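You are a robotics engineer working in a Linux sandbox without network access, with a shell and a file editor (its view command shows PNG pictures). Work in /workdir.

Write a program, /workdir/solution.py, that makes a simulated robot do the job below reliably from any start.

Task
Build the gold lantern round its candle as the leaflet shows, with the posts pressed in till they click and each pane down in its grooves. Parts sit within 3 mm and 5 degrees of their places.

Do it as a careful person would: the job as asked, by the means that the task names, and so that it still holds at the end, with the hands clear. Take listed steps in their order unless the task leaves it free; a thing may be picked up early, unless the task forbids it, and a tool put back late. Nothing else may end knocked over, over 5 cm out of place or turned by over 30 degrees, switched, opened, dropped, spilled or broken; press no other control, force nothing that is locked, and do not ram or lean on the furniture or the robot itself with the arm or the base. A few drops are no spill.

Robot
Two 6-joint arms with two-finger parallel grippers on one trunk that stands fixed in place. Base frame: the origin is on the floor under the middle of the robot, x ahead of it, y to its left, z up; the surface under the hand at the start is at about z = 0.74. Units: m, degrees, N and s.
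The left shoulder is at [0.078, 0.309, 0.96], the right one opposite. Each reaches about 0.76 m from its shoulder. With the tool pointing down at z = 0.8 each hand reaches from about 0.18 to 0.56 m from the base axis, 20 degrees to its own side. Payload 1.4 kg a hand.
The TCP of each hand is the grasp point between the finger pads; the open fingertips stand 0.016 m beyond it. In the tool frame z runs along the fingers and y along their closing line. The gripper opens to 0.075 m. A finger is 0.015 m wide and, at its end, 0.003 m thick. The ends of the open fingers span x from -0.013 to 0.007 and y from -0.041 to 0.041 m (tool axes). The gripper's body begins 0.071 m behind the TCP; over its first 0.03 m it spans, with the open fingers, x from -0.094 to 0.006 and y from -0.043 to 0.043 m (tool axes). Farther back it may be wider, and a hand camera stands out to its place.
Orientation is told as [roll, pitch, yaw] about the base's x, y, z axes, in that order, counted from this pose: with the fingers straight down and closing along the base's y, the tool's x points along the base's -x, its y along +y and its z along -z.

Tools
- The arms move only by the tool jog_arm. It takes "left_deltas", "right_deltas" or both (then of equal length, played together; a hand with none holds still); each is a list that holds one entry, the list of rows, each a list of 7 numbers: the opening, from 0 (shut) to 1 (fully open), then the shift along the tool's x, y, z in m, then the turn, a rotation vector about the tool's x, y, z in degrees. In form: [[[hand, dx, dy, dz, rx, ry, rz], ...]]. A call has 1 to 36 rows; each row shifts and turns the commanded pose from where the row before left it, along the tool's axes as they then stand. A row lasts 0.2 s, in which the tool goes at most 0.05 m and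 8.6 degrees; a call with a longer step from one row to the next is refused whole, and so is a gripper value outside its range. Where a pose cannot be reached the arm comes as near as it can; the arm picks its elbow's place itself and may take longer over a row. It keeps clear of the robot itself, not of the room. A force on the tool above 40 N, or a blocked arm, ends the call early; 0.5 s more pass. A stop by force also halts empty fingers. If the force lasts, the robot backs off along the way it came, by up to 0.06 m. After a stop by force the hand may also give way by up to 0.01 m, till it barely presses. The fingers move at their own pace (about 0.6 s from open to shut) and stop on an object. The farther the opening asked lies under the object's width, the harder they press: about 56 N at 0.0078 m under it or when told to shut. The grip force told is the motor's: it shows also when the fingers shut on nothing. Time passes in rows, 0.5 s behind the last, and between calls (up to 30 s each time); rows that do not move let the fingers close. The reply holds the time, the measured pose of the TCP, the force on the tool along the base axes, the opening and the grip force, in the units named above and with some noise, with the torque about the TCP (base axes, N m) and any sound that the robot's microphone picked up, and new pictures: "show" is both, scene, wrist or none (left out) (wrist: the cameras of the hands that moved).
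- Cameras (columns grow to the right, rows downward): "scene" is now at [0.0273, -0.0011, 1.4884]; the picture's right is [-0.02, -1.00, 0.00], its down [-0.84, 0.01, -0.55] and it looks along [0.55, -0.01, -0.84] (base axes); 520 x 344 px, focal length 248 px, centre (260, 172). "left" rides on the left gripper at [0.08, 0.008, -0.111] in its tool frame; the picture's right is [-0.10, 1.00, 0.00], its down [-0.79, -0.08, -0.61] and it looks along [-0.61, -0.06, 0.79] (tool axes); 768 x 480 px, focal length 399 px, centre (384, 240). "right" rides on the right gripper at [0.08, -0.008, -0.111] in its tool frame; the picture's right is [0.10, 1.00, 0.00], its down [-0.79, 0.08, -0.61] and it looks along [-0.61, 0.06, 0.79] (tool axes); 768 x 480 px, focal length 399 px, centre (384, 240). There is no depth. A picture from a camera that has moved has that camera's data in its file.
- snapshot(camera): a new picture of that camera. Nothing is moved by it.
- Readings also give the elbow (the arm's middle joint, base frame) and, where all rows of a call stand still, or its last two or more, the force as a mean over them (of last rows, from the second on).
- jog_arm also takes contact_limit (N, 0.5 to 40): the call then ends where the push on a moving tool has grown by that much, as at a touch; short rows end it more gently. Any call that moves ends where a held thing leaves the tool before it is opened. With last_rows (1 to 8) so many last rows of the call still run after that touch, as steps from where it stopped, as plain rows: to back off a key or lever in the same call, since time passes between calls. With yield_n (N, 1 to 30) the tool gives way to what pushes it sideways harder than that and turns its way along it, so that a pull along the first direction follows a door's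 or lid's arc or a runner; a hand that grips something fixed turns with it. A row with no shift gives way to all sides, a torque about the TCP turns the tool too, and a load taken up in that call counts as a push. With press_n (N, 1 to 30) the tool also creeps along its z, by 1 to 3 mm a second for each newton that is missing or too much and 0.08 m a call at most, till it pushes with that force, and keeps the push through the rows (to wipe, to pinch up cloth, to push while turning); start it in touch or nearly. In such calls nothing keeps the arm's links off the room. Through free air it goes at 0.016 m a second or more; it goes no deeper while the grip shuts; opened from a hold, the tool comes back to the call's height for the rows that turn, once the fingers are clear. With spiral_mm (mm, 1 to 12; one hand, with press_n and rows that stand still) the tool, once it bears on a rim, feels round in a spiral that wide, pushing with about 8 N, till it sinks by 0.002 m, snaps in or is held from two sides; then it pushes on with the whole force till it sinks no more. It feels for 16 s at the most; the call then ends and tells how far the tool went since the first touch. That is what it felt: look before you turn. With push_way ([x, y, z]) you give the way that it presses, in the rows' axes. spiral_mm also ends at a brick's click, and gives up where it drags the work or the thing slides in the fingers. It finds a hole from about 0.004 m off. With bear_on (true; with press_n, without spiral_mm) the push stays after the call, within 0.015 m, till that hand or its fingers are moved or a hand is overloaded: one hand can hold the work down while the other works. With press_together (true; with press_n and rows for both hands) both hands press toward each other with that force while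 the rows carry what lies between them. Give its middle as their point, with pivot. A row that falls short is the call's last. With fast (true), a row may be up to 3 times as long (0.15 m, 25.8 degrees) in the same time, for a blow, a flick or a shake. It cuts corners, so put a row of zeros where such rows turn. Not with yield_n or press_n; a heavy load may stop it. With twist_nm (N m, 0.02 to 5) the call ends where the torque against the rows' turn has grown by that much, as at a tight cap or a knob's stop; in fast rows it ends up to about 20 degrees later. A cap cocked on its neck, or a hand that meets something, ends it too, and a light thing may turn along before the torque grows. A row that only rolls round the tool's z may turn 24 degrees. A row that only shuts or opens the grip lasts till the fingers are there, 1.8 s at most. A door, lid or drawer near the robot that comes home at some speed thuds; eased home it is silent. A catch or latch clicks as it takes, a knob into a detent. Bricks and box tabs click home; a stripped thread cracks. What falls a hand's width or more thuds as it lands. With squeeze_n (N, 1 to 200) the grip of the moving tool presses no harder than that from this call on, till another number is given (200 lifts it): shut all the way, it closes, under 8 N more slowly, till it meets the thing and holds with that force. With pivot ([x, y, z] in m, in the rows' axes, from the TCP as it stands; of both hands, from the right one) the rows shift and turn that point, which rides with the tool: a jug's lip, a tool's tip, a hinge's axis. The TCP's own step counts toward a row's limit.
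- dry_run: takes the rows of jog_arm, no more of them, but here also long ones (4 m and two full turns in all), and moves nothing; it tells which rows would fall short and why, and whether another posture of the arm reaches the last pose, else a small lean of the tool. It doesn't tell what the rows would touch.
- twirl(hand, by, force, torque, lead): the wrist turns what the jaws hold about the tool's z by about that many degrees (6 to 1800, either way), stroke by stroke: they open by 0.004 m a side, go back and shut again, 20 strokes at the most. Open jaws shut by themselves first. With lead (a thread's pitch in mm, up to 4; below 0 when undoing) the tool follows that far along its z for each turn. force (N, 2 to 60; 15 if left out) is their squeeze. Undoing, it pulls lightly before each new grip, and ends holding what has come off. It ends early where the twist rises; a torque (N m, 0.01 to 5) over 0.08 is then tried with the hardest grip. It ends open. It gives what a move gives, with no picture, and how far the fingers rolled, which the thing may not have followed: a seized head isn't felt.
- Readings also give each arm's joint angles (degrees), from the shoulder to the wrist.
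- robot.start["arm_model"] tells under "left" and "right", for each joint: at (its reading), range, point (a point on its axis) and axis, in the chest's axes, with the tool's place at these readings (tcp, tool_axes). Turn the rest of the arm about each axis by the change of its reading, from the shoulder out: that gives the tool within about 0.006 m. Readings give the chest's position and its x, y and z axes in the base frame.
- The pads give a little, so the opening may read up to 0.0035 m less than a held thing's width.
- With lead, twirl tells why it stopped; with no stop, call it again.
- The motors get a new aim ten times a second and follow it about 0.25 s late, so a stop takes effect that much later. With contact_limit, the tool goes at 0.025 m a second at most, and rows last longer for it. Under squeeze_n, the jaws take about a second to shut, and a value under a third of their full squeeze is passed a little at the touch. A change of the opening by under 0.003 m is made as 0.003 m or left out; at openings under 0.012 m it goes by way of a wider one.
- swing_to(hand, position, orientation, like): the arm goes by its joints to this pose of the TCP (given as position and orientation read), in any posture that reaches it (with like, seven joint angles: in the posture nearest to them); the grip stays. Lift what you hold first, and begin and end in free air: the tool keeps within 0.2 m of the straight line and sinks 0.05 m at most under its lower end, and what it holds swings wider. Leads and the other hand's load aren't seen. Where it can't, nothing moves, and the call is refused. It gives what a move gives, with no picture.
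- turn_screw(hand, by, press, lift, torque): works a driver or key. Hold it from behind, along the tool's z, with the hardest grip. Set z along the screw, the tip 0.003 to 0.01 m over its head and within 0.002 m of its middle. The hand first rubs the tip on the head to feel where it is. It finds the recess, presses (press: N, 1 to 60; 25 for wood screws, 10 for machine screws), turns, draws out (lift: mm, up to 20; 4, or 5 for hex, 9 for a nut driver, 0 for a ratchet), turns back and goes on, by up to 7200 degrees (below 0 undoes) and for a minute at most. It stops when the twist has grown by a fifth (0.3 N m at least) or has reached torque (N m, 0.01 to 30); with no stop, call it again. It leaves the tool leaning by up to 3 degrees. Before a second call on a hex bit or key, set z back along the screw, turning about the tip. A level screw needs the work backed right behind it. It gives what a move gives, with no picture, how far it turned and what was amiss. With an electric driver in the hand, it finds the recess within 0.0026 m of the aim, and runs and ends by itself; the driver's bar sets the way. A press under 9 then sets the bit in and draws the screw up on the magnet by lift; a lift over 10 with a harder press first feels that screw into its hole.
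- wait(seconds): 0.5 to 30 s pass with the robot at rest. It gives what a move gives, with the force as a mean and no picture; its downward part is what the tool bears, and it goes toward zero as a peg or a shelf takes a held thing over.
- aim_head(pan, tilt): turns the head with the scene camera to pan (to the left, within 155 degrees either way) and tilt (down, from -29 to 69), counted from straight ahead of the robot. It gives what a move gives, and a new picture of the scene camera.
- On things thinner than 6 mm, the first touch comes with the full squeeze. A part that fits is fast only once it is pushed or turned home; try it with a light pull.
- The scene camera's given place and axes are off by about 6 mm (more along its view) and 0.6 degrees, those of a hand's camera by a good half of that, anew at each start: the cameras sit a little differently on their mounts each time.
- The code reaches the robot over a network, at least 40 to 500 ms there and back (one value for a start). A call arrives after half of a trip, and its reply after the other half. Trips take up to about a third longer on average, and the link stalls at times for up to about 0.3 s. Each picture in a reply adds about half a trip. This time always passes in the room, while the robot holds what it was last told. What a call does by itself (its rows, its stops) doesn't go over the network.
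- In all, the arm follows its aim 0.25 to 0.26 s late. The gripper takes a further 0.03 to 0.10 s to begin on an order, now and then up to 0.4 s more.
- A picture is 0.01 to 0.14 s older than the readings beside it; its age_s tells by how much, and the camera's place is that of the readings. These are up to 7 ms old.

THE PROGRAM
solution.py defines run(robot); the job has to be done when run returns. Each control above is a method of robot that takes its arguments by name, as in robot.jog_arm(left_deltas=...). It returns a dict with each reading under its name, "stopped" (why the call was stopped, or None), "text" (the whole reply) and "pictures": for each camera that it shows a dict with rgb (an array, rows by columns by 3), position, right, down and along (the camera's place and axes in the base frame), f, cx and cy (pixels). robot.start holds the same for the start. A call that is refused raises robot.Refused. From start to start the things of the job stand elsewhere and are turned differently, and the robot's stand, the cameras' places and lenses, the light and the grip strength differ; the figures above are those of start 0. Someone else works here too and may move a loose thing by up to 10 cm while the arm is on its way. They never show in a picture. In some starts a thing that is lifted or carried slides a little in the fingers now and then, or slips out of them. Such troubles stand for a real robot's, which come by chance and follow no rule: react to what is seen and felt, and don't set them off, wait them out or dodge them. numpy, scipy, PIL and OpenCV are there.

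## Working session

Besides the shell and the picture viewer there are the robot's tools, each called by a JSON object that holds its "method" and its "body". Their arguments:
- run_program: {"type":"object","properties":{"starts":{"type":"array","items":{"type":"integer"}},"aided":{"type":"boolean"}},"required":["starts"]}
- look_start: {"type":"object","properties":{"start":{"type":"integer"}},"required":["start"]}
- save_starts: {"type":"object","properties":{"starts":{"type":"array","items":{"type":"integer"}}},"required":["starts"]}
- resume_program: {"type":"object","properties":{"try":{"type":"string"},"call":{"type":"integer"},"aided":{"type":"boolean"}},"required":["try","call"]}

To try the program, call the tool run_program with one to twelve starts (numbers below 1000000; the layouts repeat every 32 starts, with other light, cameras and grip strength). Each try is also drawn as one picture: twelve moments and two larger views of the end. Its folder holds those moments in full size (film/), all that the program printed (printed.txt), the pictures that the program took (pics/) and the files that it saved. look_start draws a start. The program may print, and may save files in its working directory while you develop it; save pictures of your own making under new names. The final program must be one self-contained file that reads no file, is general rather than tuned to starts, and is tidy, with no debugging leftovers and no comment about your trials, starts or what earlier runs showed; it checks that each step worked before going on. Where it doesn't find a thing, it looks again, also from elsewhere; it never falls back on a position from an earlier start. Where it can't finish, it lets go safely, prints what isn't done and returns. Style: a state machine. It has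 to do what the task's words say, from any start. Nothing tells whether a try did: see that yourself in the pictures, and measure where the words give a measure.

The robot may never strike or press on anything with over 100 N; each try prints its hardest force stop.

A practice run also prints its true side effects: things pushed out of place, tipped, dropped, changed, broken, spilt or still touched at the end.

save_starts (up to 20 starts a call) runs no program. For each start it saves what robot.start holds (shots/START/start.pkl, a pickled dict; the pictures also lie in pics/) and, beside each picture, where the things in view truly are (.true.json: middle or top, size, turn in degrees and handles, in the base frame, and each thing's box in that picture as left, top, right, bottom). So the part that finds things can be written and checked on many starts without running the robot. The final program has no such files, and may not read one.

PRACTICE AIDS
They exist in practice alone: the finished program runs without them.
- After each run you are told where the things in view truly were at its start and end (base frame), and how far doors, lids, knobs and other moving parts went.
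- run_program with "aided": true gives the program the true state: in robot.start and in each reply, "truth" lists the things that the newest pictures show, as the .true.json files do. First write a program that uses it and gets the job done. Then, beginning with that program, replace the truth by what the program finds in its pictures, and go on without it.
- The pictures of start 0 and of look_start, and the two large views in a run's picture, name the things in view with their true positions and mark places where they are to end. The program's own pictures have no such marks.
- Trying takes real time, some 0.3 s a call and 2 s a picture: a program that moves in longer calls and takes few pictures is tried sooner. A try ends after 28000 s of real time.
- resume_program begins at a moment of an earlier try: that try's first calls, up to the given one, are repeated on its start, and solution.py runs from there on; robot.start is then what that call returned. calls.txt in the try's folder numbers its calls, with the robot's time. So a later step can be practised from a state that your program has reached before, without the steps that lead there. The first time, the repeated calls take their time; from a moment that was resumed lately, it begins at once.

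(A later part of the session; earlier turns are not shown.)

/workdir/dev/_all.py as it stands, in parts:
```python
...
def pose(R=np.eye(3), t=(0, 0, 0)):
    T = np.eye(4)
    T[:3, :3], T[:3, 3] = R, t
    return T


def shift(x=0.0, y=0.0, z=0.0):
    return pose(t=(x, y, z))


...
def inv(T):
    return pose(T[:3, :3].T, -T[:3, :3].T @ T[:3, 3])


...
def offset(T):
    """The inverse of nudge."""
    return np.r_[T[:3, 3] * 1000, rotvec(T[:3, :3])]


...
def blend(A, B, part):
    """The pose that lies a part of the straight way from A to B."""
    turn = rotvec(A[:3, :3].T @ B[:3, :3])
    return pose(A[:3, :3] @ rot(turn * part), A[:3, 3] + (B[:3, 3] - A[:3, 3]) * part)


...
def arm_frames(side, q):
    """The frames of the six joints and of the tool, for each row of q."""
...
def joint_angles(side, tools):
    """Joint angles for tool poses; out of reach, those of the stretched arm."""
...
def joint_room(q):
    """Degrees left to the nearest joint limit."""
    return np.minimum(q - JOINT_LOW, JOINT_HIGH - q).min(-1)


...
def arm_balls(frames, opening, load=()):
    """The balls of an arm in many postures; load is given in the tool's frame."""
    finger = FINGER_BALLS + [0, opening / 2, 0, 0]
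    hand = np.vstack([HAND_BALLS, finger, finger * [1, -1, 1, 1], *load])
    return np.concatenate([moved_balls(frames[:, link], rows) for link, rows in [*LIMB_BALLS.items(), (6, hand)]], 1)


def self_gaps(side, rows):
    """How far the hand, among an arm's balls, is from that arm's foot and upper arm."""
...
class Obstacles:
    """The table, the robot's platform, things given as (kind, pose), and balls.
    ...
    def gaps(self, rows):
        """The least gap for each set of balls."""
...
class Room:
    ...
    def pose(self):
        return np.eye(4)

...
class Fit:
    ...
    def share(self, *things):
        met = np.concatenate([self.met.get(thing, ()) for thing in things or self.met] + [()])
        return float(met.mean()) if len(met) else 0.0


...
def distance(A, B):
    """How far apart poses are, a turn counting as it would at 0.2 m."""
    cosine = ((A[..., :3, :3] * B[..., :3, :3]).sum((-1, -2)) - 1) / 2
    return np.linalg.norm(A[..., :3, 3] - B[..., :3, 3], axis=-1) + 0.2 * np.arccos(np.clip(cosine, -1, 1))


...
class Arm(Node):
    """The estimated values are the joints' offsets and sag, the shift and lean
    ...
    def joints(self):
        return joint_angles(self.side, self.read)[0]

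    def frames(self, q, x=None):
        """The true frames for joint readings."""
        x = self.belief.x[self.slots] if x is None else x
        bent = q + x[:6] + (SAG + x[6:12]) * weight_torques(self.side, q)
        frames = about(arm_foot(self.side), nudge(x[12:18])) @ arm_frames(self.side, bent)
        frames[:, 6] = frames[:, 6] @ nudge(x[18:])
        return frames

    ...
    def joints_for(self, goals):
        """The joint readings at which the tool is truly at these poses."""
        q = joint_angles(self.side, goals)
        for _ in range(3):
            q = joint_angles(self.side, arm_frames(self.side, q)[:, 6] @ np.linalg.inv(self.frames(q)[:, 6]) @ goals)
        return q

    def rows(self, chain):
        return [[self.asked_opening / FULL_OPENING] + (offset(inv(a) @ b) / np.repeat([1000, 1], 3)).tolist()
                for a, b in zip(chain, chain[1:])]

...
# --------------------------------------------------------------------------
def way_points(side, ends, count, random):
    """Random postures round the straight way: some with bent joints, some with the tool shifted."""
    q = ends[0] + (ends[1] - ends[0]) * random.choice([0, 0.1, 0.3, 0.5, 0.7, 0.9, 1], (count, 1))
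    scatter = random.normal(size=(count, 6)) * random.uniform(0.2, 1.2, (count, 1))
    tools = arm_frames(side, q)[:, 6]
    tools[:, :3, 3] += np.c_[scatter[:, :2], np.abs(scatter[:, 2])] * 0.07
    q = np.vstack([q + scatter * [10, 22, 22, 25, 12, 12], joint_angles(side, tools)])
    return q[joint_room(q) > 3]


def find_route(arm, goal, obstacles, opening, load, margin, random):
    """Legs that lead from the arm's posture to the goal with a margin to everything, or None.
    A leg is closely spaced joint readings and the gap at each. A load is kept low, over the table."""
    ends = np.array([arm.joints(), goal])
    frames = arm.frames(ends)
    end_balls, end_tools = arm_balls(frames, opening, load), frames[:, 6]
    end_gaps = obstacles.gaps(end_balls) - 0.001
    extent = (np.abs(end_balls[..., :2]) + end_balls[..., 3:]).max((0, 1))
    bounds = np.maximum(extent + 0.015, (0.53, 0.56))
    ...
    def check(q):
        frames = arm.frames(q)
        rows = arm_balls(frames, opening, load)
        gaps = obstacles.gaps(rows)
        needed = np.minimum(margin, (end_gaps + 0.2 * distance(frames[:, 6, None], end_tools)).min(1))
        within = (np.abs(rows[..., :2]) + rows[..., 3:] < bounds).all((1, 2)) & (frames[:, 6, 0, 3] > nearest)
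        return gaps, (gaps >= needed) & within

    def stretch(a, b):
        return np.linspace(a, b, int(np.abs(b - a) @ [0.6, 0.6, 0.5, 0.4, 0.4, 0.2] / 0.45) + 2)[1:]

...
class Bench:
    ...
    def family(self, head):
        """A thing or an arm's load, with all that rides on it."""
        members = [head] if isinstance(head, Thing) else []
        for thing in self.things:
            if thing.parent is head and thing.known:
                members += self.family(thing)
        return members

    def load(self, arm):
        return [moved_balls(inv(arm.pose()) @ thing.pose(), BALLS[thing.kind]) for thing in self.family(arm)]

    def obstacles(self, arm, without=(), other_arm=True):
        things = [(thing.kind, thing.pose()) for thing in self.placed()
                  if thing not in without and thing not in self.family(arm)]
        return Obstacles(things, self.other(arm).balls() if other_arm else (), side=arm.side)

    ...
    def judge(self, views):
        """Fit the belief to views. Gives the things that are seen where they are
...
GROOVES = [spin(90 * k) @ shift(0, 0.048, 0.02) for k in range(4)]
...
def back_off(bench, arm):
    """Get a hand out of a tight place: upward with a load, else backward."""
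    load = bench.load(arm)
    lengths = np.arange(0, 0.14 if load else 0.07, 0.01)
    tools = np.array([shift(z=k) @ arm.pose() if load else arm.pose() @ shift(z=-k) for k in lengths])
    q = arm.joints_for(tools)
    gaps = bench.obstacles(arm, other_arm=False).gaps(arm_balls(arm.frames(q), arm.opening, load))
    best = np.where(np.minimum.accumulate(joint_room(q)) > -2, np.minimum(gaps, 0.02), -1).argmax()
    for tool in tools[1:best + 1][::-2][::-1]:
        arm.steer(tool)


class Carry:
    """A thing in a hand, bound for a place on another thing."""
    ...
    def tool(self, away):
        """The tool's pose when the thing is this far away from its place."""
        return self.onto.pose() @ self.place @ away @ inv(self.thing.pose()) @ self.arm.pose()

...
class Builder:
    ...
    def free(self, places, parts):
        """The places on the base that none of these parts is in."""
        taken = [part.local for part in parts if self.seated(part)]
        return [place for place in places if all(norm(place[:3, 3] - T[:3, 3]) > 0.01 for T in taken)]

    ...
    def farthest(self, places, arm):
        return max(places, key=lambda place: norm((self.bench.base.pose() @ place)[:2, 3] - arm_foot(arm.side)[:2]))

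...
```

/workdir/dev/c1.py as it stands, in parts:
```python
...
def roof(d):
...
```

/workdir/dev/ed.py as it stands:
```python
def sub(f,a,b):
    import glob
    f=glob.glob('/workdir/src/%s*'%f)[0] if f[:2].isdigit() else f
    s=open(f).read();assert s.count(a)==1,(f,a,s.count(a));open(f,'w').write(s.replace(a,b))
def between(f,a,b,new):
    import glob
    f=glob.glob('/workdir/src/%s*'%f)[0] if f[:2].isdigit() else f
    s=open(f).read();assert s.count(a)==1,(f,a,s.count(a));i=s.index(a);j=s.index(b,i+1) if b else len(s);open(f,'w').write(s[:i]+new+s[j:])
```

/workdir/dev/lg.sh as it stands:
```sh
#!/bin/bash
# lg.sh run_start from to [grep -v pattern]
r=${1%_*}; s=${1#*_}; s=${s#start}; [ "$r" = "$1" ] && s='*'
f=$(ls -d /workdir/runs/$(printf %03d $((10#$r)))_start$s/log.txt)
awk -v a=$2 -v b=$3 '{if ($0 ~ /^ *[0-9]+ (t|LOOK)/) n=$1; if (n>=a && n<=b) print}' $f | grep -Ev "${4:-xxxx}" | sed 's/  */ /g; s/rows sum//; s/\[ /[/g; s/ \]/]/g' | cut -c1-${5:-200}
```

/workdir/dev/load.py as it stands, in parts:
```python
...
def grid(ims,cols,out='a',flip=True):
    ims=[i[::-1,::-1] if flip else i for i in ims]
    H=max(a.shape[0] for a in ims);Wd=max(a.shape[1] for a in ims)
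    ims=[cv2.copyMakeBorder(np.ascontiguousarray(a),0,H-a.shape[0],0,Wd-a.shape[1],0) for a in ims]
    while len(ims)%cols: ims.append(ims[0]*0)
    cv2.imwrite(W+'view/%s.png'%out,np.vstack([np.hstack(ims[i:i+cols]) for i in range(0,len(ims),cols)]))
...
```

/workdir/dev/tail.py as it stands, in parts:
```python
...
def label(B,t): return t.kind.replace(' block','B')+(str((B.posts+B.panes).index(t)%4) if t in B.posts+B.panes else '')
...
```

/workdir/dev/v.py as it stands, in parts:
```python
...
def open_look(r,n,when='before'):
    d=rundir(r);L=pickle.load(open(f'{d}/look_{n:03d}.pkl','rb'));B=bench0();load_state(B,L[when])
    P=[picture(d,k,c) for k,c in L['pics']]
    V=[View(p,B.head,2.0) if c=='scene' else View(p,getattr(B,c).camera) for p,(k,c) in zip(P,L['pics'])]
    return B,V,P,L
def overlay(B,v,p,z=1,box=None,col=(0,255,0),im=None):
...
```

```bash
cd /workdir && grep -H "SHIFT.*in hand" runs/022_*/log.txt | sed 's/runs.//; s/.log.txt: *SHIFT//; s/  */ /g' | head -70; cd dev; ./lg.sh 019_0 0 200 'miss|settle' | grep -B3 -A2 "left the tool"; ./lg.sh 019_2 0 400 'miss|settle' | grep -B3 -A2 "left the tool"
```

```text
022_start1 roof in hand [ 4.18 -0.96 -1.56 -0.08 0.57 0.42]
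022_start10 pane1 in hand [-4.63 -0.18 -0.17 -0.05 1.17 -0.2 ]
022_start10 pane0 in hand [-3.2 -0.16 -0.19 -0.09 0.9 -0.23]
022_start10 pane2 in hand [-3.88 -0.18 -0.47 -0.14 1.13 -0.37]
022_start10 pane3 in hand [-3.65 -0.09 -0.21 0.01 1.15 -0.06]
022_start12 pane1 in hand [ -0.39 -4.87 -11.3 -1.95 -0.98 -1.39]
022_start12 pane1 in hand [-2.69 1.95 0.6 0.51 1.12 1.83]
022_start12 pane1 in hand [ 2.63 0.08 -0.38 0.02 -0.87 -0.09]
022_start16 pane1 in hand [ 4.26 0.13 -0.48 -0.01 -0.91 -0.11]
022_start16 pane2 in hand [ 4.13 0.21 -0.33 0.18 -1.18 -0.42]
022_start16 pane0 in hand [ 4.34 0.22 -0.98 0.13 -1.15 -0.37]
022_start2 pane1 in hand [ -1.38 1.91 -13.84 1.28 1.3 -1.3 ]
022_start2 pane0 in hand [ 0.13 2.57 2.75 -0.41 1.92 1.68]
022_start2 pane0 in hand [ 1.5 -1.79 -0.13 0.3 0.27 -3.77]
022_start2 pane0 in hand [-3.03 -0.04 -0.89 0.02 0.73 -0.01]
022_start30 pane1 in hand [ 0.4 1.35 -3.63 0.04 1.3 0.38]
022_start30 pane2 in hand [ 4.39 0.12 1.52 -0.03 -0.72 0.1 ]
022_start5 pane1 in hand [-2.68 0.01 0.6 -0.36 1.55 -0.11]
022_start5 pane1 in hand [-0.37 -0.12 2.74 0.14 -2.04 0.1 ]
022_start9 pane0 in hand [ 3.03 0.29 2.23 -0. 0.19 0.21]
022_start9 roof in hand [-6.28 2.41 0. 0.4 -0.25 -0.04]
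022_start9 roof in hand [ 6.13 -2.56 -0.17 -0.64 0.41 0.08]
 36 t61.5 l 2  [0. 0. 0.] at [466.8 77.5 790.4] F [-0.4, 0.0, 0.6] op 0.0391 
 37 t62.9 l 3  [-6. -1.2 -21.4] at [466.2 77.1 807.5] F [3.5, -2.1, -1.5] op 0.0391 
 38 LOOK l roof:44/0.77 postB:69/1.00 candle:60/0.75 post0:35/1.00 post3:97/1.00 0.1s
 39 t64.8 l 12  [129.1 -129.4 -63.3] at [396.4 35.6 855.8] F [1.1, -0.5, 0.8] op 0.0 stopped in row 5 (left hand): the held thing left the tool; the commanded pose is now the measured one ['stopped in
 39 t TROUBLE Trouble('the left arm did not get there: stopped in row 5 (left hand): the held thing left the tool; the commanded pose is now the measured one')
 39 t STATE recover
 40 t66.2 l 2  [0. 0. 0.] at [396.5 36. 855.4] F [0.5, 0.7, 0.7] op 0.0201 
 60 t80.3 l 4  [-11.3 2.3 -27.8] at [555.4 90.2 876.5] F [-0.9, 0.0, -0.6] op 0.0174 
 61 LOOK l postB:38/1.00 paneB:5/1.00 post0:132/0.92 post1:136/0.94 post2:109/0.85 post3:135/0.99 0.1s
 62 t84.8 r 17  [-61. -363.3 -174.7] at [276.5 -400.6 1032.1] F [0.8, 1.0, -0.7] op 0.075 
 63 t93.5 l 36  [-140. -170.7 -142.9] at [475.6 -54.6 1029.2] F [-1.3, 0.0, -0.7] op 0.0 stopped in row 36 (left hand): the held thing left the tool; the commanded pose is now the measured one ['heard
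 63 t TROUBLE Trouble('the left arm did not get there: stopped in row 36 (left hand): the held thing left the tool; the commanded pose is now the measured one')
 63 t STATE recover
 64 t94.7 l 2  [0. 0. 0.] at [476. -54.1 1029.1] F [0.0, -0.2, -0.7] op 0.0199 
```

```bash
cd /workdir/dev; grep -B12 -A3 -E "pane1 in hand.*-11.3|pane1 in hand.*-13.84" ../runs/022_start12/log.txt ../runs/022_start2/log.txt | grep -v -E "miss|settle" | sed 's/^[^ ]*log.txt.//; s/  */ /g' | cut -c1-210; grep -B8 -A2 -E "roof in hand" ../runs/022_start1/log.txt | grep -v -E "miss|settle" | sed 's/  */ /g' | cut -c1-210
```

```text
 293 LOOK r base:64/0.86 roof:35/0.83 postB:2/1.00 paneB:34/0.62 candle:30/1.00 post0:90/0.80 pane1:82/0.76 pane2:167/0.74 pane3:179/0.66 0.1s
 294 t372.4 r 1 rows sum [-1.6 -0.6 6.3] at [ 381.9 -275. 854.5] F [0.9, -0.1, 0.9] op 0.0262 
 295 t373.7 r 2 rows sum [0. 0. 0.] at [ 382.7 -275.1 854.4] F [-0.1, 0.0, 0.3] op 0.0031 
 296 t375.2 r 4 rows sum [-11.9 -0.1 -27.2] at [ 382.8 -274.7 881.8] F [1.7, -0.4, -0.5] op 0.0031 
 297 LOOK r base:66/0.91 roof:4/0.50 paneB:28/0.64 post0:4/0.00 post2:48/0.75 pane1:75/0.64 pane2:167/0.76 pane3:171/0.77 0.1s
 299 t389.1 r 31 rows sum [-113.7 215. -92.5] at [ 318. 37.9 1003. ] F [-0.1, -2.4, -1.6] op 0.0031 
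 300 LOOK r postB:127/1.00 paneB:18/0.94 post0:62/0.97 post1:40/0.90 pane0:109/0.87 pane1:72/0.61 0.1s
 302 t394.1 l 18 rows sum [ -95.7 -135. 174.9] at [317.4 175.9 938.9] F [0.9, -0.1, 0.2] op 0.0751 
 SHIFT pane1 in hand [ -0.39 -4.87 -11.3 -1.95 -0.98 -1.39]
 303 LOOK l base:91/0.73 paneB:73/0.99 candle:58/0.97 post0:55/1.00 post1:111/0.76 post2:68/0.87 post3:127/0.71 pane0:17/0.82 pane1:270/0.69 pane2:18/0.72 pane3:19/0.84 0.3s
 304 t396.2 r 3 rows sum [-8.6 1.3 -6.5] at [ 322.6 39.2 1012.8] F [-1.3, -2.2, -1.6] op 0.0031 
--
 272 t349.6 r 1 rows sum [ 0.9 -0.8 0.8] at [ 436.3 -397.6 857.6] F [1.1, 0.0, -0.4] op 0.0261 
 273 t350.8 r 2 rows sum [0. 0. 0.] at [ 437.2 -397.9 856.1] F [-0.1, -0.3, -0.4] op 0.0032 
 274 t352.5 r 5 rows sum [-14.4 4.5 -26.5] at [ 436.8 -398.7 882.3] F [0.6, -0.9, -1.6] op 0.003 
 275 LOOK r paneB:16/1.00 pane0:160/0.93 pane1:72/0.71 pane2:146/0.71 pane3:139/0.69 0.1s
 277 t363.8 r 36 rows sum [ -17.8 169.4 -119.7] at [438.3 -52.6 999.8] F [-0.4, -0.2, 0.5] op 0.003 
 278 t365.8 r 7 rows sum [-10.6 65.4 -2. ] at [ 381.6 -43.5 1003.9] F [4.1, 0.8, 1.0] op 0.003 
 279 LOOK r roof:93/0.61 postB:88/0.94 post2:36/0.89 post3:99/1.00 pane1:69/0.65 0.1s
 281 t379.7 l 21 rows sum [ 101.6 -465.3 -37.5] at [242.6 -61.9 947.9] F [-0.9, 1.7, -0.2] op 0.075 
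 SHIFT pane1 in hand [ -1.38 1.91 -13.84 1.28 1.3 -1.3 ]
 282 LOOK l base:13/0.92 postB:108/1.00 paneB:57/0.88 candle:48/1.00 post0:70/0.94 post1:127/0.78 post2:93/0.76 post3:56/0.73 pane0:169/0.56 pane1:279/0.66 pane2:39/0.87 MISSING ['roof'] 0.6s
 283 t381.8 r 3 rows sum [ -2.5 2.2 -12.9] at [ 373.1 -49.5 1014.8] F [-2.9, -1.2, -1.4] op 0.003 
 424 t579.7 l 2 rows sum [0. 0. 0.] at [424.5 360.6 805.3] F [-0.8, 0.1, 0.9] op 0.0278 
 425 t581.3 l 4 rows sum [-11.8 -5.1 -22.9] at [426.7 360. 824.5] F [1.9, -0.3, -3.4] op 0.0278 
 426 LOOK l roof:65/0.98 postB:69/1.00 0.1s
 428 t591.6 l 30 rows sum [ -24.2 -371.2 -125.9] at [369.7 -58.7 964.6] F [-0.4, -0.2, -2.5] op 0.0278 
 429 LOOK l roof:65/0.95 paneB:20/1.00 post3:9/0.89 0.1s
 431 t595.8 r 14 rows sum [156.6 300.4 -43.3] at [ 141.5 -115. 977.8] F [-0.4, -0.4, -0.2] op 0.0749 
 SHIFT roof in hand [ 4.18 -0.96 -1.56 -0.08 0.57 0.42]
 432 LOOK r base:110/0.62 roof:113/0.80 postB:75/0.97 paneB:140/1.00 post0:95/0.74 post1:34/0.91 post2:105/0.70 post3:8/1.00 pane0:19/0.95 pane1:19/0.53 pane2:8/1.00 pane3:179/0.79 0.4s
 433 t597.4 l 2 rows sum [5.7 3.1 6.3] at [370.1 -56.4 951.9] F [0.1, -0.7, -1.6] op 0.0278 
```

```bash
cd /workdir/dev; ./lg.sh 022_4 336 372 'miss|settle' 190
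```

```text
 337 LOOK r l base:57/0.84 roof:26/0.92 postB:101/0.99 paneB:121/0.99 candle:65/0.98 post0:164/0.79 post1:162/0.93 post2:132/0.91 post3:72/0.88 pane0:150/0.86 pane1:267/0.80 pane2:111/0.72 p
 LEFT pane1 right [0.25 0.11 0.1 -0.23 0.01 0.01] [-0.41 -0.33 0.16 -0.03 -0.01 -0.01]
 337 t STATE set_pane
 339 t523.1 l 20  [165.8 144.9 -218.8] at [275.9 399.3 1034.4] F [-1.2, 0.8, -0.3] op 0.0749 
 341 t528.9 r 20  [38.8 -259.9 2.8] at [430.8 -295.6 892.] F [0.0, 0.1, 1.3] op 0.0259 
 342 LOOK r base:115/0.81 postB:81/0.96 paneB:41/0.95 candle:60/1.00 post0:82/0.95 post1:16/0.88 post2:33/0.79 post3:124/0.74 pane1:128/0.83 pane2:91/0.91 pane3:180/0.77 0.2s
 343 t530.5 r 2  [-0.5 -1. 14.4] at [434. -292.6 878.7] F [0.3, -0.9, 1.0] op 0.0259 
 344 t531.9 r 3  [-0.7 -1. 20.4] at [436.4 -285.1 859.9] F [0.9, 0.2, 1.4] op 0.0259 
 345 LOOK r base:109/0.80 postB:84/0.98 paneB:41/0.95 candle:60/1.00 post0:76/0.96 post1:7/1.00 post2:7/0.86 post3:125/0.76 pane1:118/0.79 pane2:95/0.96 pane3:177/0.84 0.2s
 346 t533.6 r 2  [-1.2 0.1 7.4] at [437.3 -281.3 853.6] F [-0.5, -0.2, 1.3] op 0.0259 
 347 t534.9 r 2  [0. 0. 0.] at [436.9 -281.8 852.4] F [0.6, -0.5, 0.4] op 0.0032 
 348 t536.6 r 5  [-9.1 2.9 -29.9] at [434.8 -282. 877.1] F [-0.8, -0.3, -1.5] op 0.0032 
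 349 t537.6 r 1  [-0.8 -0.8 -1.6] at [436.1 -282.5 879.8] F [0.5, 0.1, -0.7] op 0.0032 
 350 LOOK r base:121/0.80 postB:5/1.00 paneB:37/0.95 candle:58/0.98 post0:79/0.97 post1:30/0.97 post2:74/0.81 post3:130/0.82 pane0:6/0.83 pane1:176/0.78 pane2:76/0.95 pane3:169/0.81 0.2s
 350 t TROUBLE Trouble('the right arm has no free way')
 350 t STATE recover
 351 t568.9 l 1  [0.5 -1.7 -1.5] at [275.1 398.2 1034.9] F [0.6, 0.3, 0.2] op 0.0749 
 352 t569.8 r 1  [0.5 0.9 2.4] at [435.9 -281.8 880.3] F [-0.9, -0.1, -1.5] op 0.0032 
 353 t571.2 r 3  [-5.5 3.1 -19.6] at [434.3 -282.5 898.3] F [0.9, 0.3, -0.6] op 0.0032 
 353 t STATE survey
 355 LOOK s base:78/0.90 roof:54/1.00 postB:59/0.97 paneB:52/1.00 candle:11/1.00 post0:13/0.15 post1:21/0.86 post2:19/0.74 post3:24/0.75 pane0:32/0.78 pane1:2/1.00 pane2:52/0.73 pane3:44/0.7
 356 LOOK l roof:119/0.76 postB:120/0.94 0.1s
 357 LOOK r base:125/0.72 postB:5/1.00 paneB:36/0.94 candle:57/1.00 post0:84/0.95 post1:40/0.97 post2:89/0.82 post3:128/0.77 pane0:13/0.92 pane1:175/0.78 pane2:76/0.84 pane3:145/0.81 0.2s
 357 t STATE set_pane
 357 t TROUBLE Trouble('the right arm has no free way')
 357 t STATE recover
 358 t604.8 r 1  [0.9 0.6 2.1] at [434.2 -281.9 898.9] F [-0.1, -0.5, -0.8] op 0.0032 
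 358 t STATE survey
 360 LOOK s base:78/0.90 roof:54/1.00 postB:60/0.97 paneB:52/1.00 candle:11/1.00 post0:13/0.15 post1:21/0.86 post2:19/0.68 post3:24/0.75 pane0:32/0.78 pane1:2/1.00 pane2:55/0.73 pane3:45/0.8
 361 LOOK l roof:119/0.78 postB:119/0.94 0.1s
 362 LOOK r base:126/0.75 postB:5/1.00 paneB:35/0.94 candle:60/0.97 post0:83/0.96 post1:37/0.95 post2:90/0.84 post3:129/0.80 pane0:13/0.92 pane1:178/0.77 pane2:75/0.88 pane3:148/0.79 0.2s
 362 t STATE set_pane
 364 t617.5 r 20  [-9.5 167.2 -118.1] at [366. -115.8 999.4] F [-0.4, 0.0, -1.0] op 0.0032 
 365 LOOK r base:5/1.00 roof:1/1.00 postB:144/0.99 paneB:73/1.00 candle:8/1.00 post1:73/0.95 post2:51/0.98 pane0:123/0.85 pane1:65/0.88 pane2:70/0.71 pane3:71/0.89 0.1s
 367 t623.7 l 23  [-216.6 -255.3 252.9] at [360.6 26.1 953.4] F [-2.0, 0.9, -0.4] op 0.0749 
 368 LOOK l paneB:81/1.00 post0:58/0.93 post1:49/0.73 post2:55/0.78 post3:58/0.81 pane0:43/0.88 pane1:92/0.87 pane2:269/0.80 pane3:117/0.94 0.2s
 369 t625.7 r 3  [-2.6 -0.3 2.4] at [368.8 -115.1 997.5] F [-2.1, -1.6, -1.7] op 0.0032 
 371 LOOK r l base:12/0.83 roof:2/1.00 postB:101/0.99 paneB:161/0.99 candle:14/1.00 post0:57/0.95 post1:125/0.86 post2:116/0.87 post3:58/0.79 pane0:163/0.90 pane1:168/0.86 pane2:345/0.80 pan
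 372 t627.6 r 1  [0.2 -0.8 4.7] at [369.4 -116.5 993.3] F [0.3, 1.0, 0.0] op 0.0032 
```

```bash
cd /workdir/dev; python - <<'E'
from ed import *
between('44','def way_points','def find_route','''def way_points(side, ends, count, random):
    """Postures over and behind both ends, and random ones round the straight way:
    some with bent joints, some with the tool shifted."""
    q = ends[0] + (ends[1] - ends[0]) * random.choice([0, 0.1, 0.3, 0.5, 0.7, 0.9, 1], (count, 1))
    scatter = random.normal(size=(count, 6)) * random.uniform(0.2, 1.2, (count, 1))
    tools = arm_frames(side, q)[:, 6]
    tools[:, :3, 3] += np.c_[scatter[:, :2], np.abs(scatter[:, 2])] * 0.07
    lengths = np.arange(0.03, 0.17, 0.03) + random.uniform(-0.01, 0.01)
    clear = [pose for T in arm_frames(side, ends)[:, 6] for k in lengths for pose in (shift(z=k) @ T, T @ shift(z=-k / 2))]
    q = np.vstack([q + scatter * [10, 22, 22, 25, 12, 12], joint_angles(side, np.vstack([tools, clear]))])
    return q[joint_room(q) > 1]


'''.replace('[pose for','[tool for').replace('for pose in','for tool in'))
E
cat > r3.py <<'E'
from v import *
B,V,P,L=open_look('022_4',350,'after')
Arm.allowed=lambda a,x:True
a=B.right;th=B.family(a)[0]
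b=Builder.__new__(Builder);b.bench=B
g=b.farthest(b.free(GROOVES,B.panes),a)
j=Carry(B,th,B.base,g)
for rise in (.132,.146):
  goal=j.tool(shift(z=rise));print(joint_room(a.joints_for(goal)),joint_room(a.joints()))
  for k in range(4):
    for m in (.025,.014,.007):
        t=time.time();legs=find_route(a,a.joints_for(goal)[0],B.obstacles(a),a.opening,B.load(a),m,B.random)
        print(m,legs and len(legs),'%.1f'%(time.time()-t),end=' | ')
    print()
E
python r3.py
```

```text
[20.19] 31.449022418520144
0.025 None 7.8 | 0.014 None 7.7 | 0.007 None 7.3 | 
0.025 None 7.8 | 0.014 None 8.1 | 0.007 3 1.6 | 
0.025 None 8.1 | 0.014 None 8.2 | 0.007 None 8.6 | 
0.025 None 8.0 | 0.014 None 8.4 | 0.007 None 8.4 | 
[16.88] 31.449022418520144
0.025 3 3.0 | 0.014 None 8.4 | 0.007 None 8.1 | 
0.025 None 8.8 | 0.014 2 3.3 | 0.007 None 7.2 | 
0.025 None 8.8 | 0.014 None 8.0 | 0.007 2 3.0 | 
0.025 None 7.8 | 0.014 None 8.2 | 0.007 None 7.9 | 
```

```bash
cd /workdir/dev; cat >> r3.py <<'E'
E
cat > r4.py <<'E'
from v import *
B,V,P,L=open_look('022_4',350,'after')
a=B.right;th=B.family(a)[0]
b=Builder.__new__(Builder);b.bench=B
g=b.farthest(b.free(GROOVES,B.panes),a)
j=Carry(B,th,B.base,g);ob=B.obstacles(a)
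goal=j.tool(shift(z=.132));S=a.pose()
print(a.joints(),a.joints_for(goal),S[:3,3],goal[:3,3])
path=[shift(z=k)@S for k in np.arange(0,.15,.02)];path+=[blend(path[-1],goal,k) for k in np.linspace(0,1,8)]
q=a.joints_for(np.array(path));rows=arm_balls(a.frames(q),a.opening,B.load(a))
print(joint_room(q),ob.gaps(rows)*1000,(np.abs(rows[...,:2])+rows[...,3:]).max(1).T,sep='\n')
for kind,T in ob.things: print(kind,T[:3,3],Obstacles([(kind,T)],table=False).gaps(rows).round(3)*1000)
print(self_gaps('right',rows))
E
python r4.py
```

```text
[ -0.03  27.54  92.31  56.55  70.97 -58.76] [[31.51 13.81 84.28 67.81 99.06 32.95]] [ 0.44 -0.27  0.88] [ 0.36 -0.1   1.  ]
[31.43 27.28 23.04 18.67 14.16  9.47  4.52 -0.81 -0.81  6.58 12.48 16.94 19.94 21.48 21.55 20.19]
[ 6.5  26.5  44.1  44.08 44.05 45.65 54.17 67.41 67.41 50.95 43.84 43.29 51.31 32.48 17.04 11.4 ]
[[0.51 0.51 0.51 0.51 0.51 0.51 0.51 0.51 0.51 0.5  0.49 0.48 0.47 0.46 0.44 0.43]
 [0.42 0.42 0.42 0.42 0.42 0.42 0.42 0.42 0.42 0.38 0.35 0.33 0.32 0.32 0.32 0.32]]
platform [0.   0.   0.85] [92. 92. 93. 93. 93. 93. 92. 92. 92. 94. 96. 97. 98. 98. 98. 97.]
base [ 0.36 -0.05  0.74] [92. 92. 93. 93. 93. 93. 92. 92. 92. 94. 96. 97. 98. 98. 98. 97.]
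roof [0.43 0.39 0.74] [92. 92. 93. 93. 93. 93. 92. 92. 92. 94. 96. 97. 98. 98. 98. 97.]
post block [0.65 0.21 0.74] [92. 92. 93. 93. 93. 93. 92. 92. 92. 94. 96. 97. 98. 98. 98. 97.]
pane block [ 0.47 -0.28  0.74] [ 7. 27. 47. 67. 87. 93. 92. 92. 92. 94. 96. 97. 98. 98. 98. 97.]
candle [ 0.36 -0.05  0.76] [92. 92. 93. 93. 93. 93. 92. 92. 92. 94. 96. 97. 98. 98. 88. 67.]
post [ 0.31 -0.01  0.76] [92. 92. 93. 93. 93. 93. 92. 92. 92. 94. 96. 97. 98. 98. 98. 86.]
post [0.41 0.   0.76] [92. 92. 93. 93. 93. 93. 92. 92. 92. 94. 96. 97. 98. 98. 98. 86.]
post [ 0.41 -0.1   0.76] [92. 92. 93. 93. 93. 93. 92. 92. 92. 94. 93. 72. 51. 32. 17. 12.]
post [ 0.32 -0.1   0.76] [92. 92. 93. 93. 93. 93. 92. 92. 92. 94. 96. 97. 91. 58. 27. 11.]
pane [ 0.41 -0.05  0.76] [92. 92. 93. 93. 93. 93. 92. 92. 92. 94. 96. 88. 67. 48. 29. 17.]
pane [ 0.36 -0.    0.76] [92. 92. 93. 93. 93. 93. 92. 92. 92. 94. 96. 97. 98. 98. 98. 93.]
pane [ 0.4  -0.25  0.75] [43. 44. 44. 44. 44. 46. 54. 67. 67. 51. 44. 43. 55. 76. 98. 97.]
[0.21 0.21 0.21 0.21 0.2  0.19 0.19 0.18 0.18 0.16 0.14 0.13 0.12 0.12 0.12 0.14]
```

```bash
cd /workdir/dev; python - <<'E'
from ed import *
between('44','def way_points','def find_route','''def way_points(side, ends, random):
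    """Ever more postures to go by: none, those over and behind both ends, then random ones round the way."""
    yield ends[:0]
    lengths = np.arange(0.03, 0.17, 0.03) + random.uniform(-0.01, 0.01)
    yield joint_angles(side, [tool for T in arm_frames(side, ends)[:, 6] for k in lengths
                              for tool in (shift(z=k) @ T, T @ shift(z=-k / 2))])
    for count in (25, 60, 120):
        q = ends[0] + (ends[1] - ends[0]) * random.choice([0, 0.1, 0.3, 0.5, 0.7, 0.9, 1], (count, 1))
        scatter = random.normal(size=(count, 6)) * random.uniform(0.2, 1.2, (count, 1))
        tools = arm_frames(side, q)[:, 6]
        tools[:, :3, 3] += np.c_[scatter[:, :2], np.abs(scatter[:, 2])] * 0.07
        yield np.vstack([q + scatter * [10, 22, 22, 25, 12, 12], joint_angles(side, tools)])


''')
between('44','    def stretch(a, b):','def paced','''    def leg(a, b):
        q = np.linspace(a, b, int(np.abs(b - a) @ [0.6, 0.6, 0.5, 0.4, 0.4, 0.2] / 0.45) + 2)[1:]
        if check(q[::len(q) // 8 + 1])[1].all():
            gaps, free = check(q)
            return (q, gaps) if free.all() else None

    nodes, tried = ends, {}
    for extra in way_points(arm.side, ends, random):
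        extra = np.vstack([ends, extra[joint_room(extra) > 1]])
        nodes = np.vstack([nodes, extra[2:][check(extra)[1][2:]]])
        tools = arm.frames(nodes)[:, 6]
        heights = np.maximum(tools[:, 2, 3] - end_tools[:, 2, 3].min(), 0) * bool(load)
        costs = distance(tools[:, None], tools) * (1 + 4 * (heights[:, None] + heights)) + 0.03
        for (a, b), found in tried.items():
            costs[a, b] = costs[a, b] if found else 99
        for _ in range(200):
            lengths, before = dijkstra(costs, indices=0, return_predecessors=True)
            if lengths[1] > 50:
                break
            order = [1]
            while order[0]:
                order.insert(0, before[order[0]])
            for a, b in zip(order, order[1:]):
                if (a, b) not in tried:
                    tried[a, b] = leg(nodes[a], nodes[b])
                if not tried[a, b]:
                    costs[a, b] = 99
                    break
            else:
                return [tried[pair] for pair in zip(order, order[1:])]
    return None


''')
E
python r3.py
```

```text
[20.19] 31.449022418520144
0.025 3 0.3 | 0.014 3 0.2 | 0.007 2 0.2 | 
0.025 3 0.3 | 0.014 3 0.3 | 0.007 2 0.1 | 
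0.025 3 0.3 | 0.014 3 0.2 | 0.007 2 0.2 | 
0.025 3 0.3 | 0.014 3 0.2 | 0.007 2 0.1 | 
[16.88] 31.449022418520144
0.025 3 0.2 | 0.014 2 0.1 | 0.007 2 0.1 | 
0.025 3 0.2 | 0.014 2 0.2 | 0.007 2 0.1 | 
0.025 3 0.3 | 0.014 2 0.2 | 0.007 2 0.1 | 
0.025 3 0.3 | 0.014 2 0.2 | 0.007 2 0.1 | 
```

```bash
cd /workdir/dev; for s in 2 12 14; do echo == $s; grep -n -A40 "STATE set_roof" ../runs/022_start$s/log.txt | grep -E "LOOK|TROUBLE|STATE|SHIFT" | sed 's/  */ /g; s/^[0-9]*.//' | head -7 | cut -c1-220; done; echo == 9;  grep -A140 "STATE set_roof" ../runs/022_start9/log.txt | grep -E "LOOK|TROUBLE|STATE|SHIFT" | sed 's/  */ /g' | head -16| cut -c1-220
```

```text
== 2
 726 t STATE set_roof
 731 LOOK l base:72/0.99 postB:84/1.00 post1:14/0.86 post2:43/0.74 pane0:64/0.83 MISSING ['roof'] 0.3s
 732 LOOK l base:72/1.00 postB:84/1.00 post1:14/0.86 post2:43/0.70 pane0:65/0.77 MISSING ['roof'] 0.3s
 732 t TROUBLE Trouble('the roof is not seen where it should be')
 732 t STATE recover
 733 t STATE survey
 737 LOOK s base:54/0.89 roof:48/1.00 postB:56/0.73 paneB:62/0.79 candle:11/1.00 post0:15/0.67 post1:16/0.44 post2:16/0.88 post3:11/0.36 pane0:1/1.00 pane1:27/0.85 pane2:11/0.91 pane3:32/0.78 0.1s
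== 12
 497 t STATE set_roof
 502 LOOK l base:47/0.85 postB:75/1.00 post3:43/0.79 pane1:42/0.71 MISSING ['roof'] 0.3s
 503 LOOK l base:47/0.83 postB:75/1.00 post3:43/0.77 pane1:43/0.65 MISSING ['roof'] 0.3s
 503 t TROUBLE Trouble('the roof is not seen where it should be')
 503 t STATE recover
 504 t STATE survey
 508 LOOK s base:78/0.88 roof:71/0.96 postB:88/0.67 paneB:105/0.78 candle:15/1.00 post0:25/0.60 post1:20/0.75 post2:30/0.60 post3:19/0.26 pane0:55/0.69 pane1:8/1.00 pane2:8/0.88 pane3:51/0.84 0.3s
== 14
 432 t STATE set_roof
 437 LOOK l base:27/0.81 postB:92/1.00 post2:31/0.97 pane2:16/0.56 MISSING ['roof'] 0.3s
 438 LOOK l base:28/0.86 postB:92/1.00 post2:31/0.94 pane2:16/0.56 MISSING ['roof'] 0.3s
 438 t TROUBLE Trouble('the roof is not seen where it should be')
 438 t STATE recover
 439 t STATE survey
 443 LOOK s base:68/0.87 roof:65/0.92 postB:74/0.97 paneB:101/0.82 candle:13/1.00 post0:23/0.65 post1:23/0.57 post2:24/0.75 post3:24/0.79 pane0:14/1.00 pane1:46/0.72 pane2:4/1.00 pane3:44/0.82 0.2s
== 9
 494 t STATE set_roof
 499 LOOK l base:43/0.98 postB:121/1.00 post0:17/0.76 post2:94/0.86 pane0:46/0.70 pane2:16/0.94 pane3:5/1.00 MISSING ['roof'] 0.4s
 500 LOOK l base:43/0.95 roof:78/0.64 postB:121/1.00 post0:17/0.76 post2:93/0.88 pane0:47/0.72 pane2:16/0.94 pane3:5/1.00 0.1s
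 503 LOOK l base:37/0.70 roof:69/0.61 postB:115/0.98 post2:59/0.93 pane0:55/0.76 0.2s
 510 LOOK l base:58/0.83 roof:70/0.77 postB:109/0.99 post2:70/0.96 pane0:130/0.78 0.1s
 513 LOOK l roof:70/0.66 paneB:99/0.94 post0:12/0.33 post1:13/0.85 0.1s
 516 LOOK r base:108/0.61 roof:78/0.59 postB:41/1.00 candle:4/0.75 post0:127/0.92 post2:91/0.97 post3:75/0.96 pane0:8/0.88 pane1:2/1.00 pane2:116/0.96 pane3:138/0.95 0.1s
 519 LOOK l r base:108/0.56 roof:156/0.69 postB:54/1.00 paneB:101/1.00 post0:130/0.85 post1:14/0.79 post2:85/0.96 post3:75/0.96 pane2:100/0.80 pane3:117/0.85 0.2s
 526 LOOK l r roof:162/0.77 postB:75/1.00 paneB:97/1.00 post0:104/0.84 post1:10/0.90 post2:73/0.86 post3:74/0.89 pane2:85/0.86 pane3:80/0.96 MISSING ['base'] 0.7s
 530 LOOK l r base:107/0.58 roof:159/0.70 postB:57/1.00 paneB:100/0.99 post0:120/0.83 post1:14/0.79 post2:82/0.98 post3:75/0.95 pane2:89/0.83 pane3:110/0.95 0.2s
 538 LOOK l r base:112/0.60 roof:162/0.74 postB:73/1.00 paneB:96/0.99 post0:101/0.88 post1:9/0.56 post2:68/0.96 post3:69/0.93 pane2:76/0.82 pane3:83/0.95 0.2s
 542 LOOK l r roof:157/0.72 postB:53/1.00 paneB:101/0.98 post0:129/0.81 post1:14/0.64 post2:90/0.89 post3:80/0.91 pane2:98/0.84 pane3:119/0.82 MISSING ['base'] 0.7s
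 552 LOOK l r base:111/0.56 roof:163/0.77 postB:71/1.00 paneB:95/1.00 post0:100/0.87 post1:9/0.67 post2:67/0.97 post3:69/0.93 pane2:77/0.86 pane3:82/0.93 0.4s
 556 LOOK l r roof:160/0.68 postB:52/1.00 paneB:102/0.99 post0:132/0.79 post1:14/0.93 post2:87/0.91 post3:81/0.88 pane2:110/0.86 pane3:118/0.90 MISSING ['base'] 0.5s
 565 LOOK l r base:112/0.62 roof:163/0.79 postB:72/1.00 paneB:94/1.00 post0:100/0.85 post1:9/0.89 post2:66/0.95 post3:69/0.94 pane2:76/0.87 pane3:81/0.93 0.2s
 566 t TROUBLE Trouble('the roof does not go down over the posts')
```

```bash
cd /workdir/dev; cat > rj.py <<'E'
from v import *
def rejudge(r,n):
    B,V,P,L=open_look(r,n);old=B.roof.pose()
    fits=[];f0=Bench.fit
    def ff(B,v,t=None): fits.append(f0(B,v,t));return fits[-1]
    Bench.fit=ff;seen,missing=B.judge(V);Bench.fit=f0
    print(r,n,[' '.join('%s:%d/%.2f'%(label(B,th),f.count(th),f.share(th)) for th in f.met if f.count(th) and th.kind in('roof','base')) for f in fits],[label(B,m) for m in missing],offset(inv(old)@B.roof.pose()))
    return B,V,P
if __name__=='__main__':
    ims=[]
    for r,n in (('022_2',731),('022_12',502),('022_14',437),('022_9',499)):
        B,V,P=rejudge(r,n);ims.append(overlay(B,V[0],P[0]))
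    grid(ims,2)
E
python rj.py
```

```text
022_2 731 ['base:72/0.97 roof:58/0.98'] [] [ 0.15 -0.13 -0.04  0.   -0.   -0.01]
022_12 502 ['base:48/0.81 roof:64/0.98'] [] [-0.01 -0.02  0.01 -0.01  0.01 -0.02]
022_14 437 ['base:27/0.85 roof:62/0.98'] [] [-0.02  0.09 -0.03  0.01  0.01  0.05]
022_9 499 ['base:41/0.98 roof:91/0.90'] [] [ 0.25  0.19 -0.05 -0.    0.02 -0.03]
```

```bash
cd /workdir/dev; python - <<'E'
from rj import *
ims=[]
for n in (516,519):
    B,V,P=rejudge('022_9',n);ims+=[overlay(B,v,p) for v,p in zip(V,P)]
B,V,P,L=open_look('022_9',516,'after');ims.append(overlay(B,V[0],P[0]))
grid(ims,2)
E
```

```text
022_9 516 ['base:108/0.60 roof:78/0.51', 'base:108/0.58 roof:88/0.91'] [] [-3.62  0.26 -2.38  0.55 -0.11 -0.06]
022_9 519 ['base:108/0.56 roof:161/0.42', 'base:108/0.57 roof:164/0.80'] [] [-2.12 -2.06 -1.97  0.41 -0.36  0.04]
```

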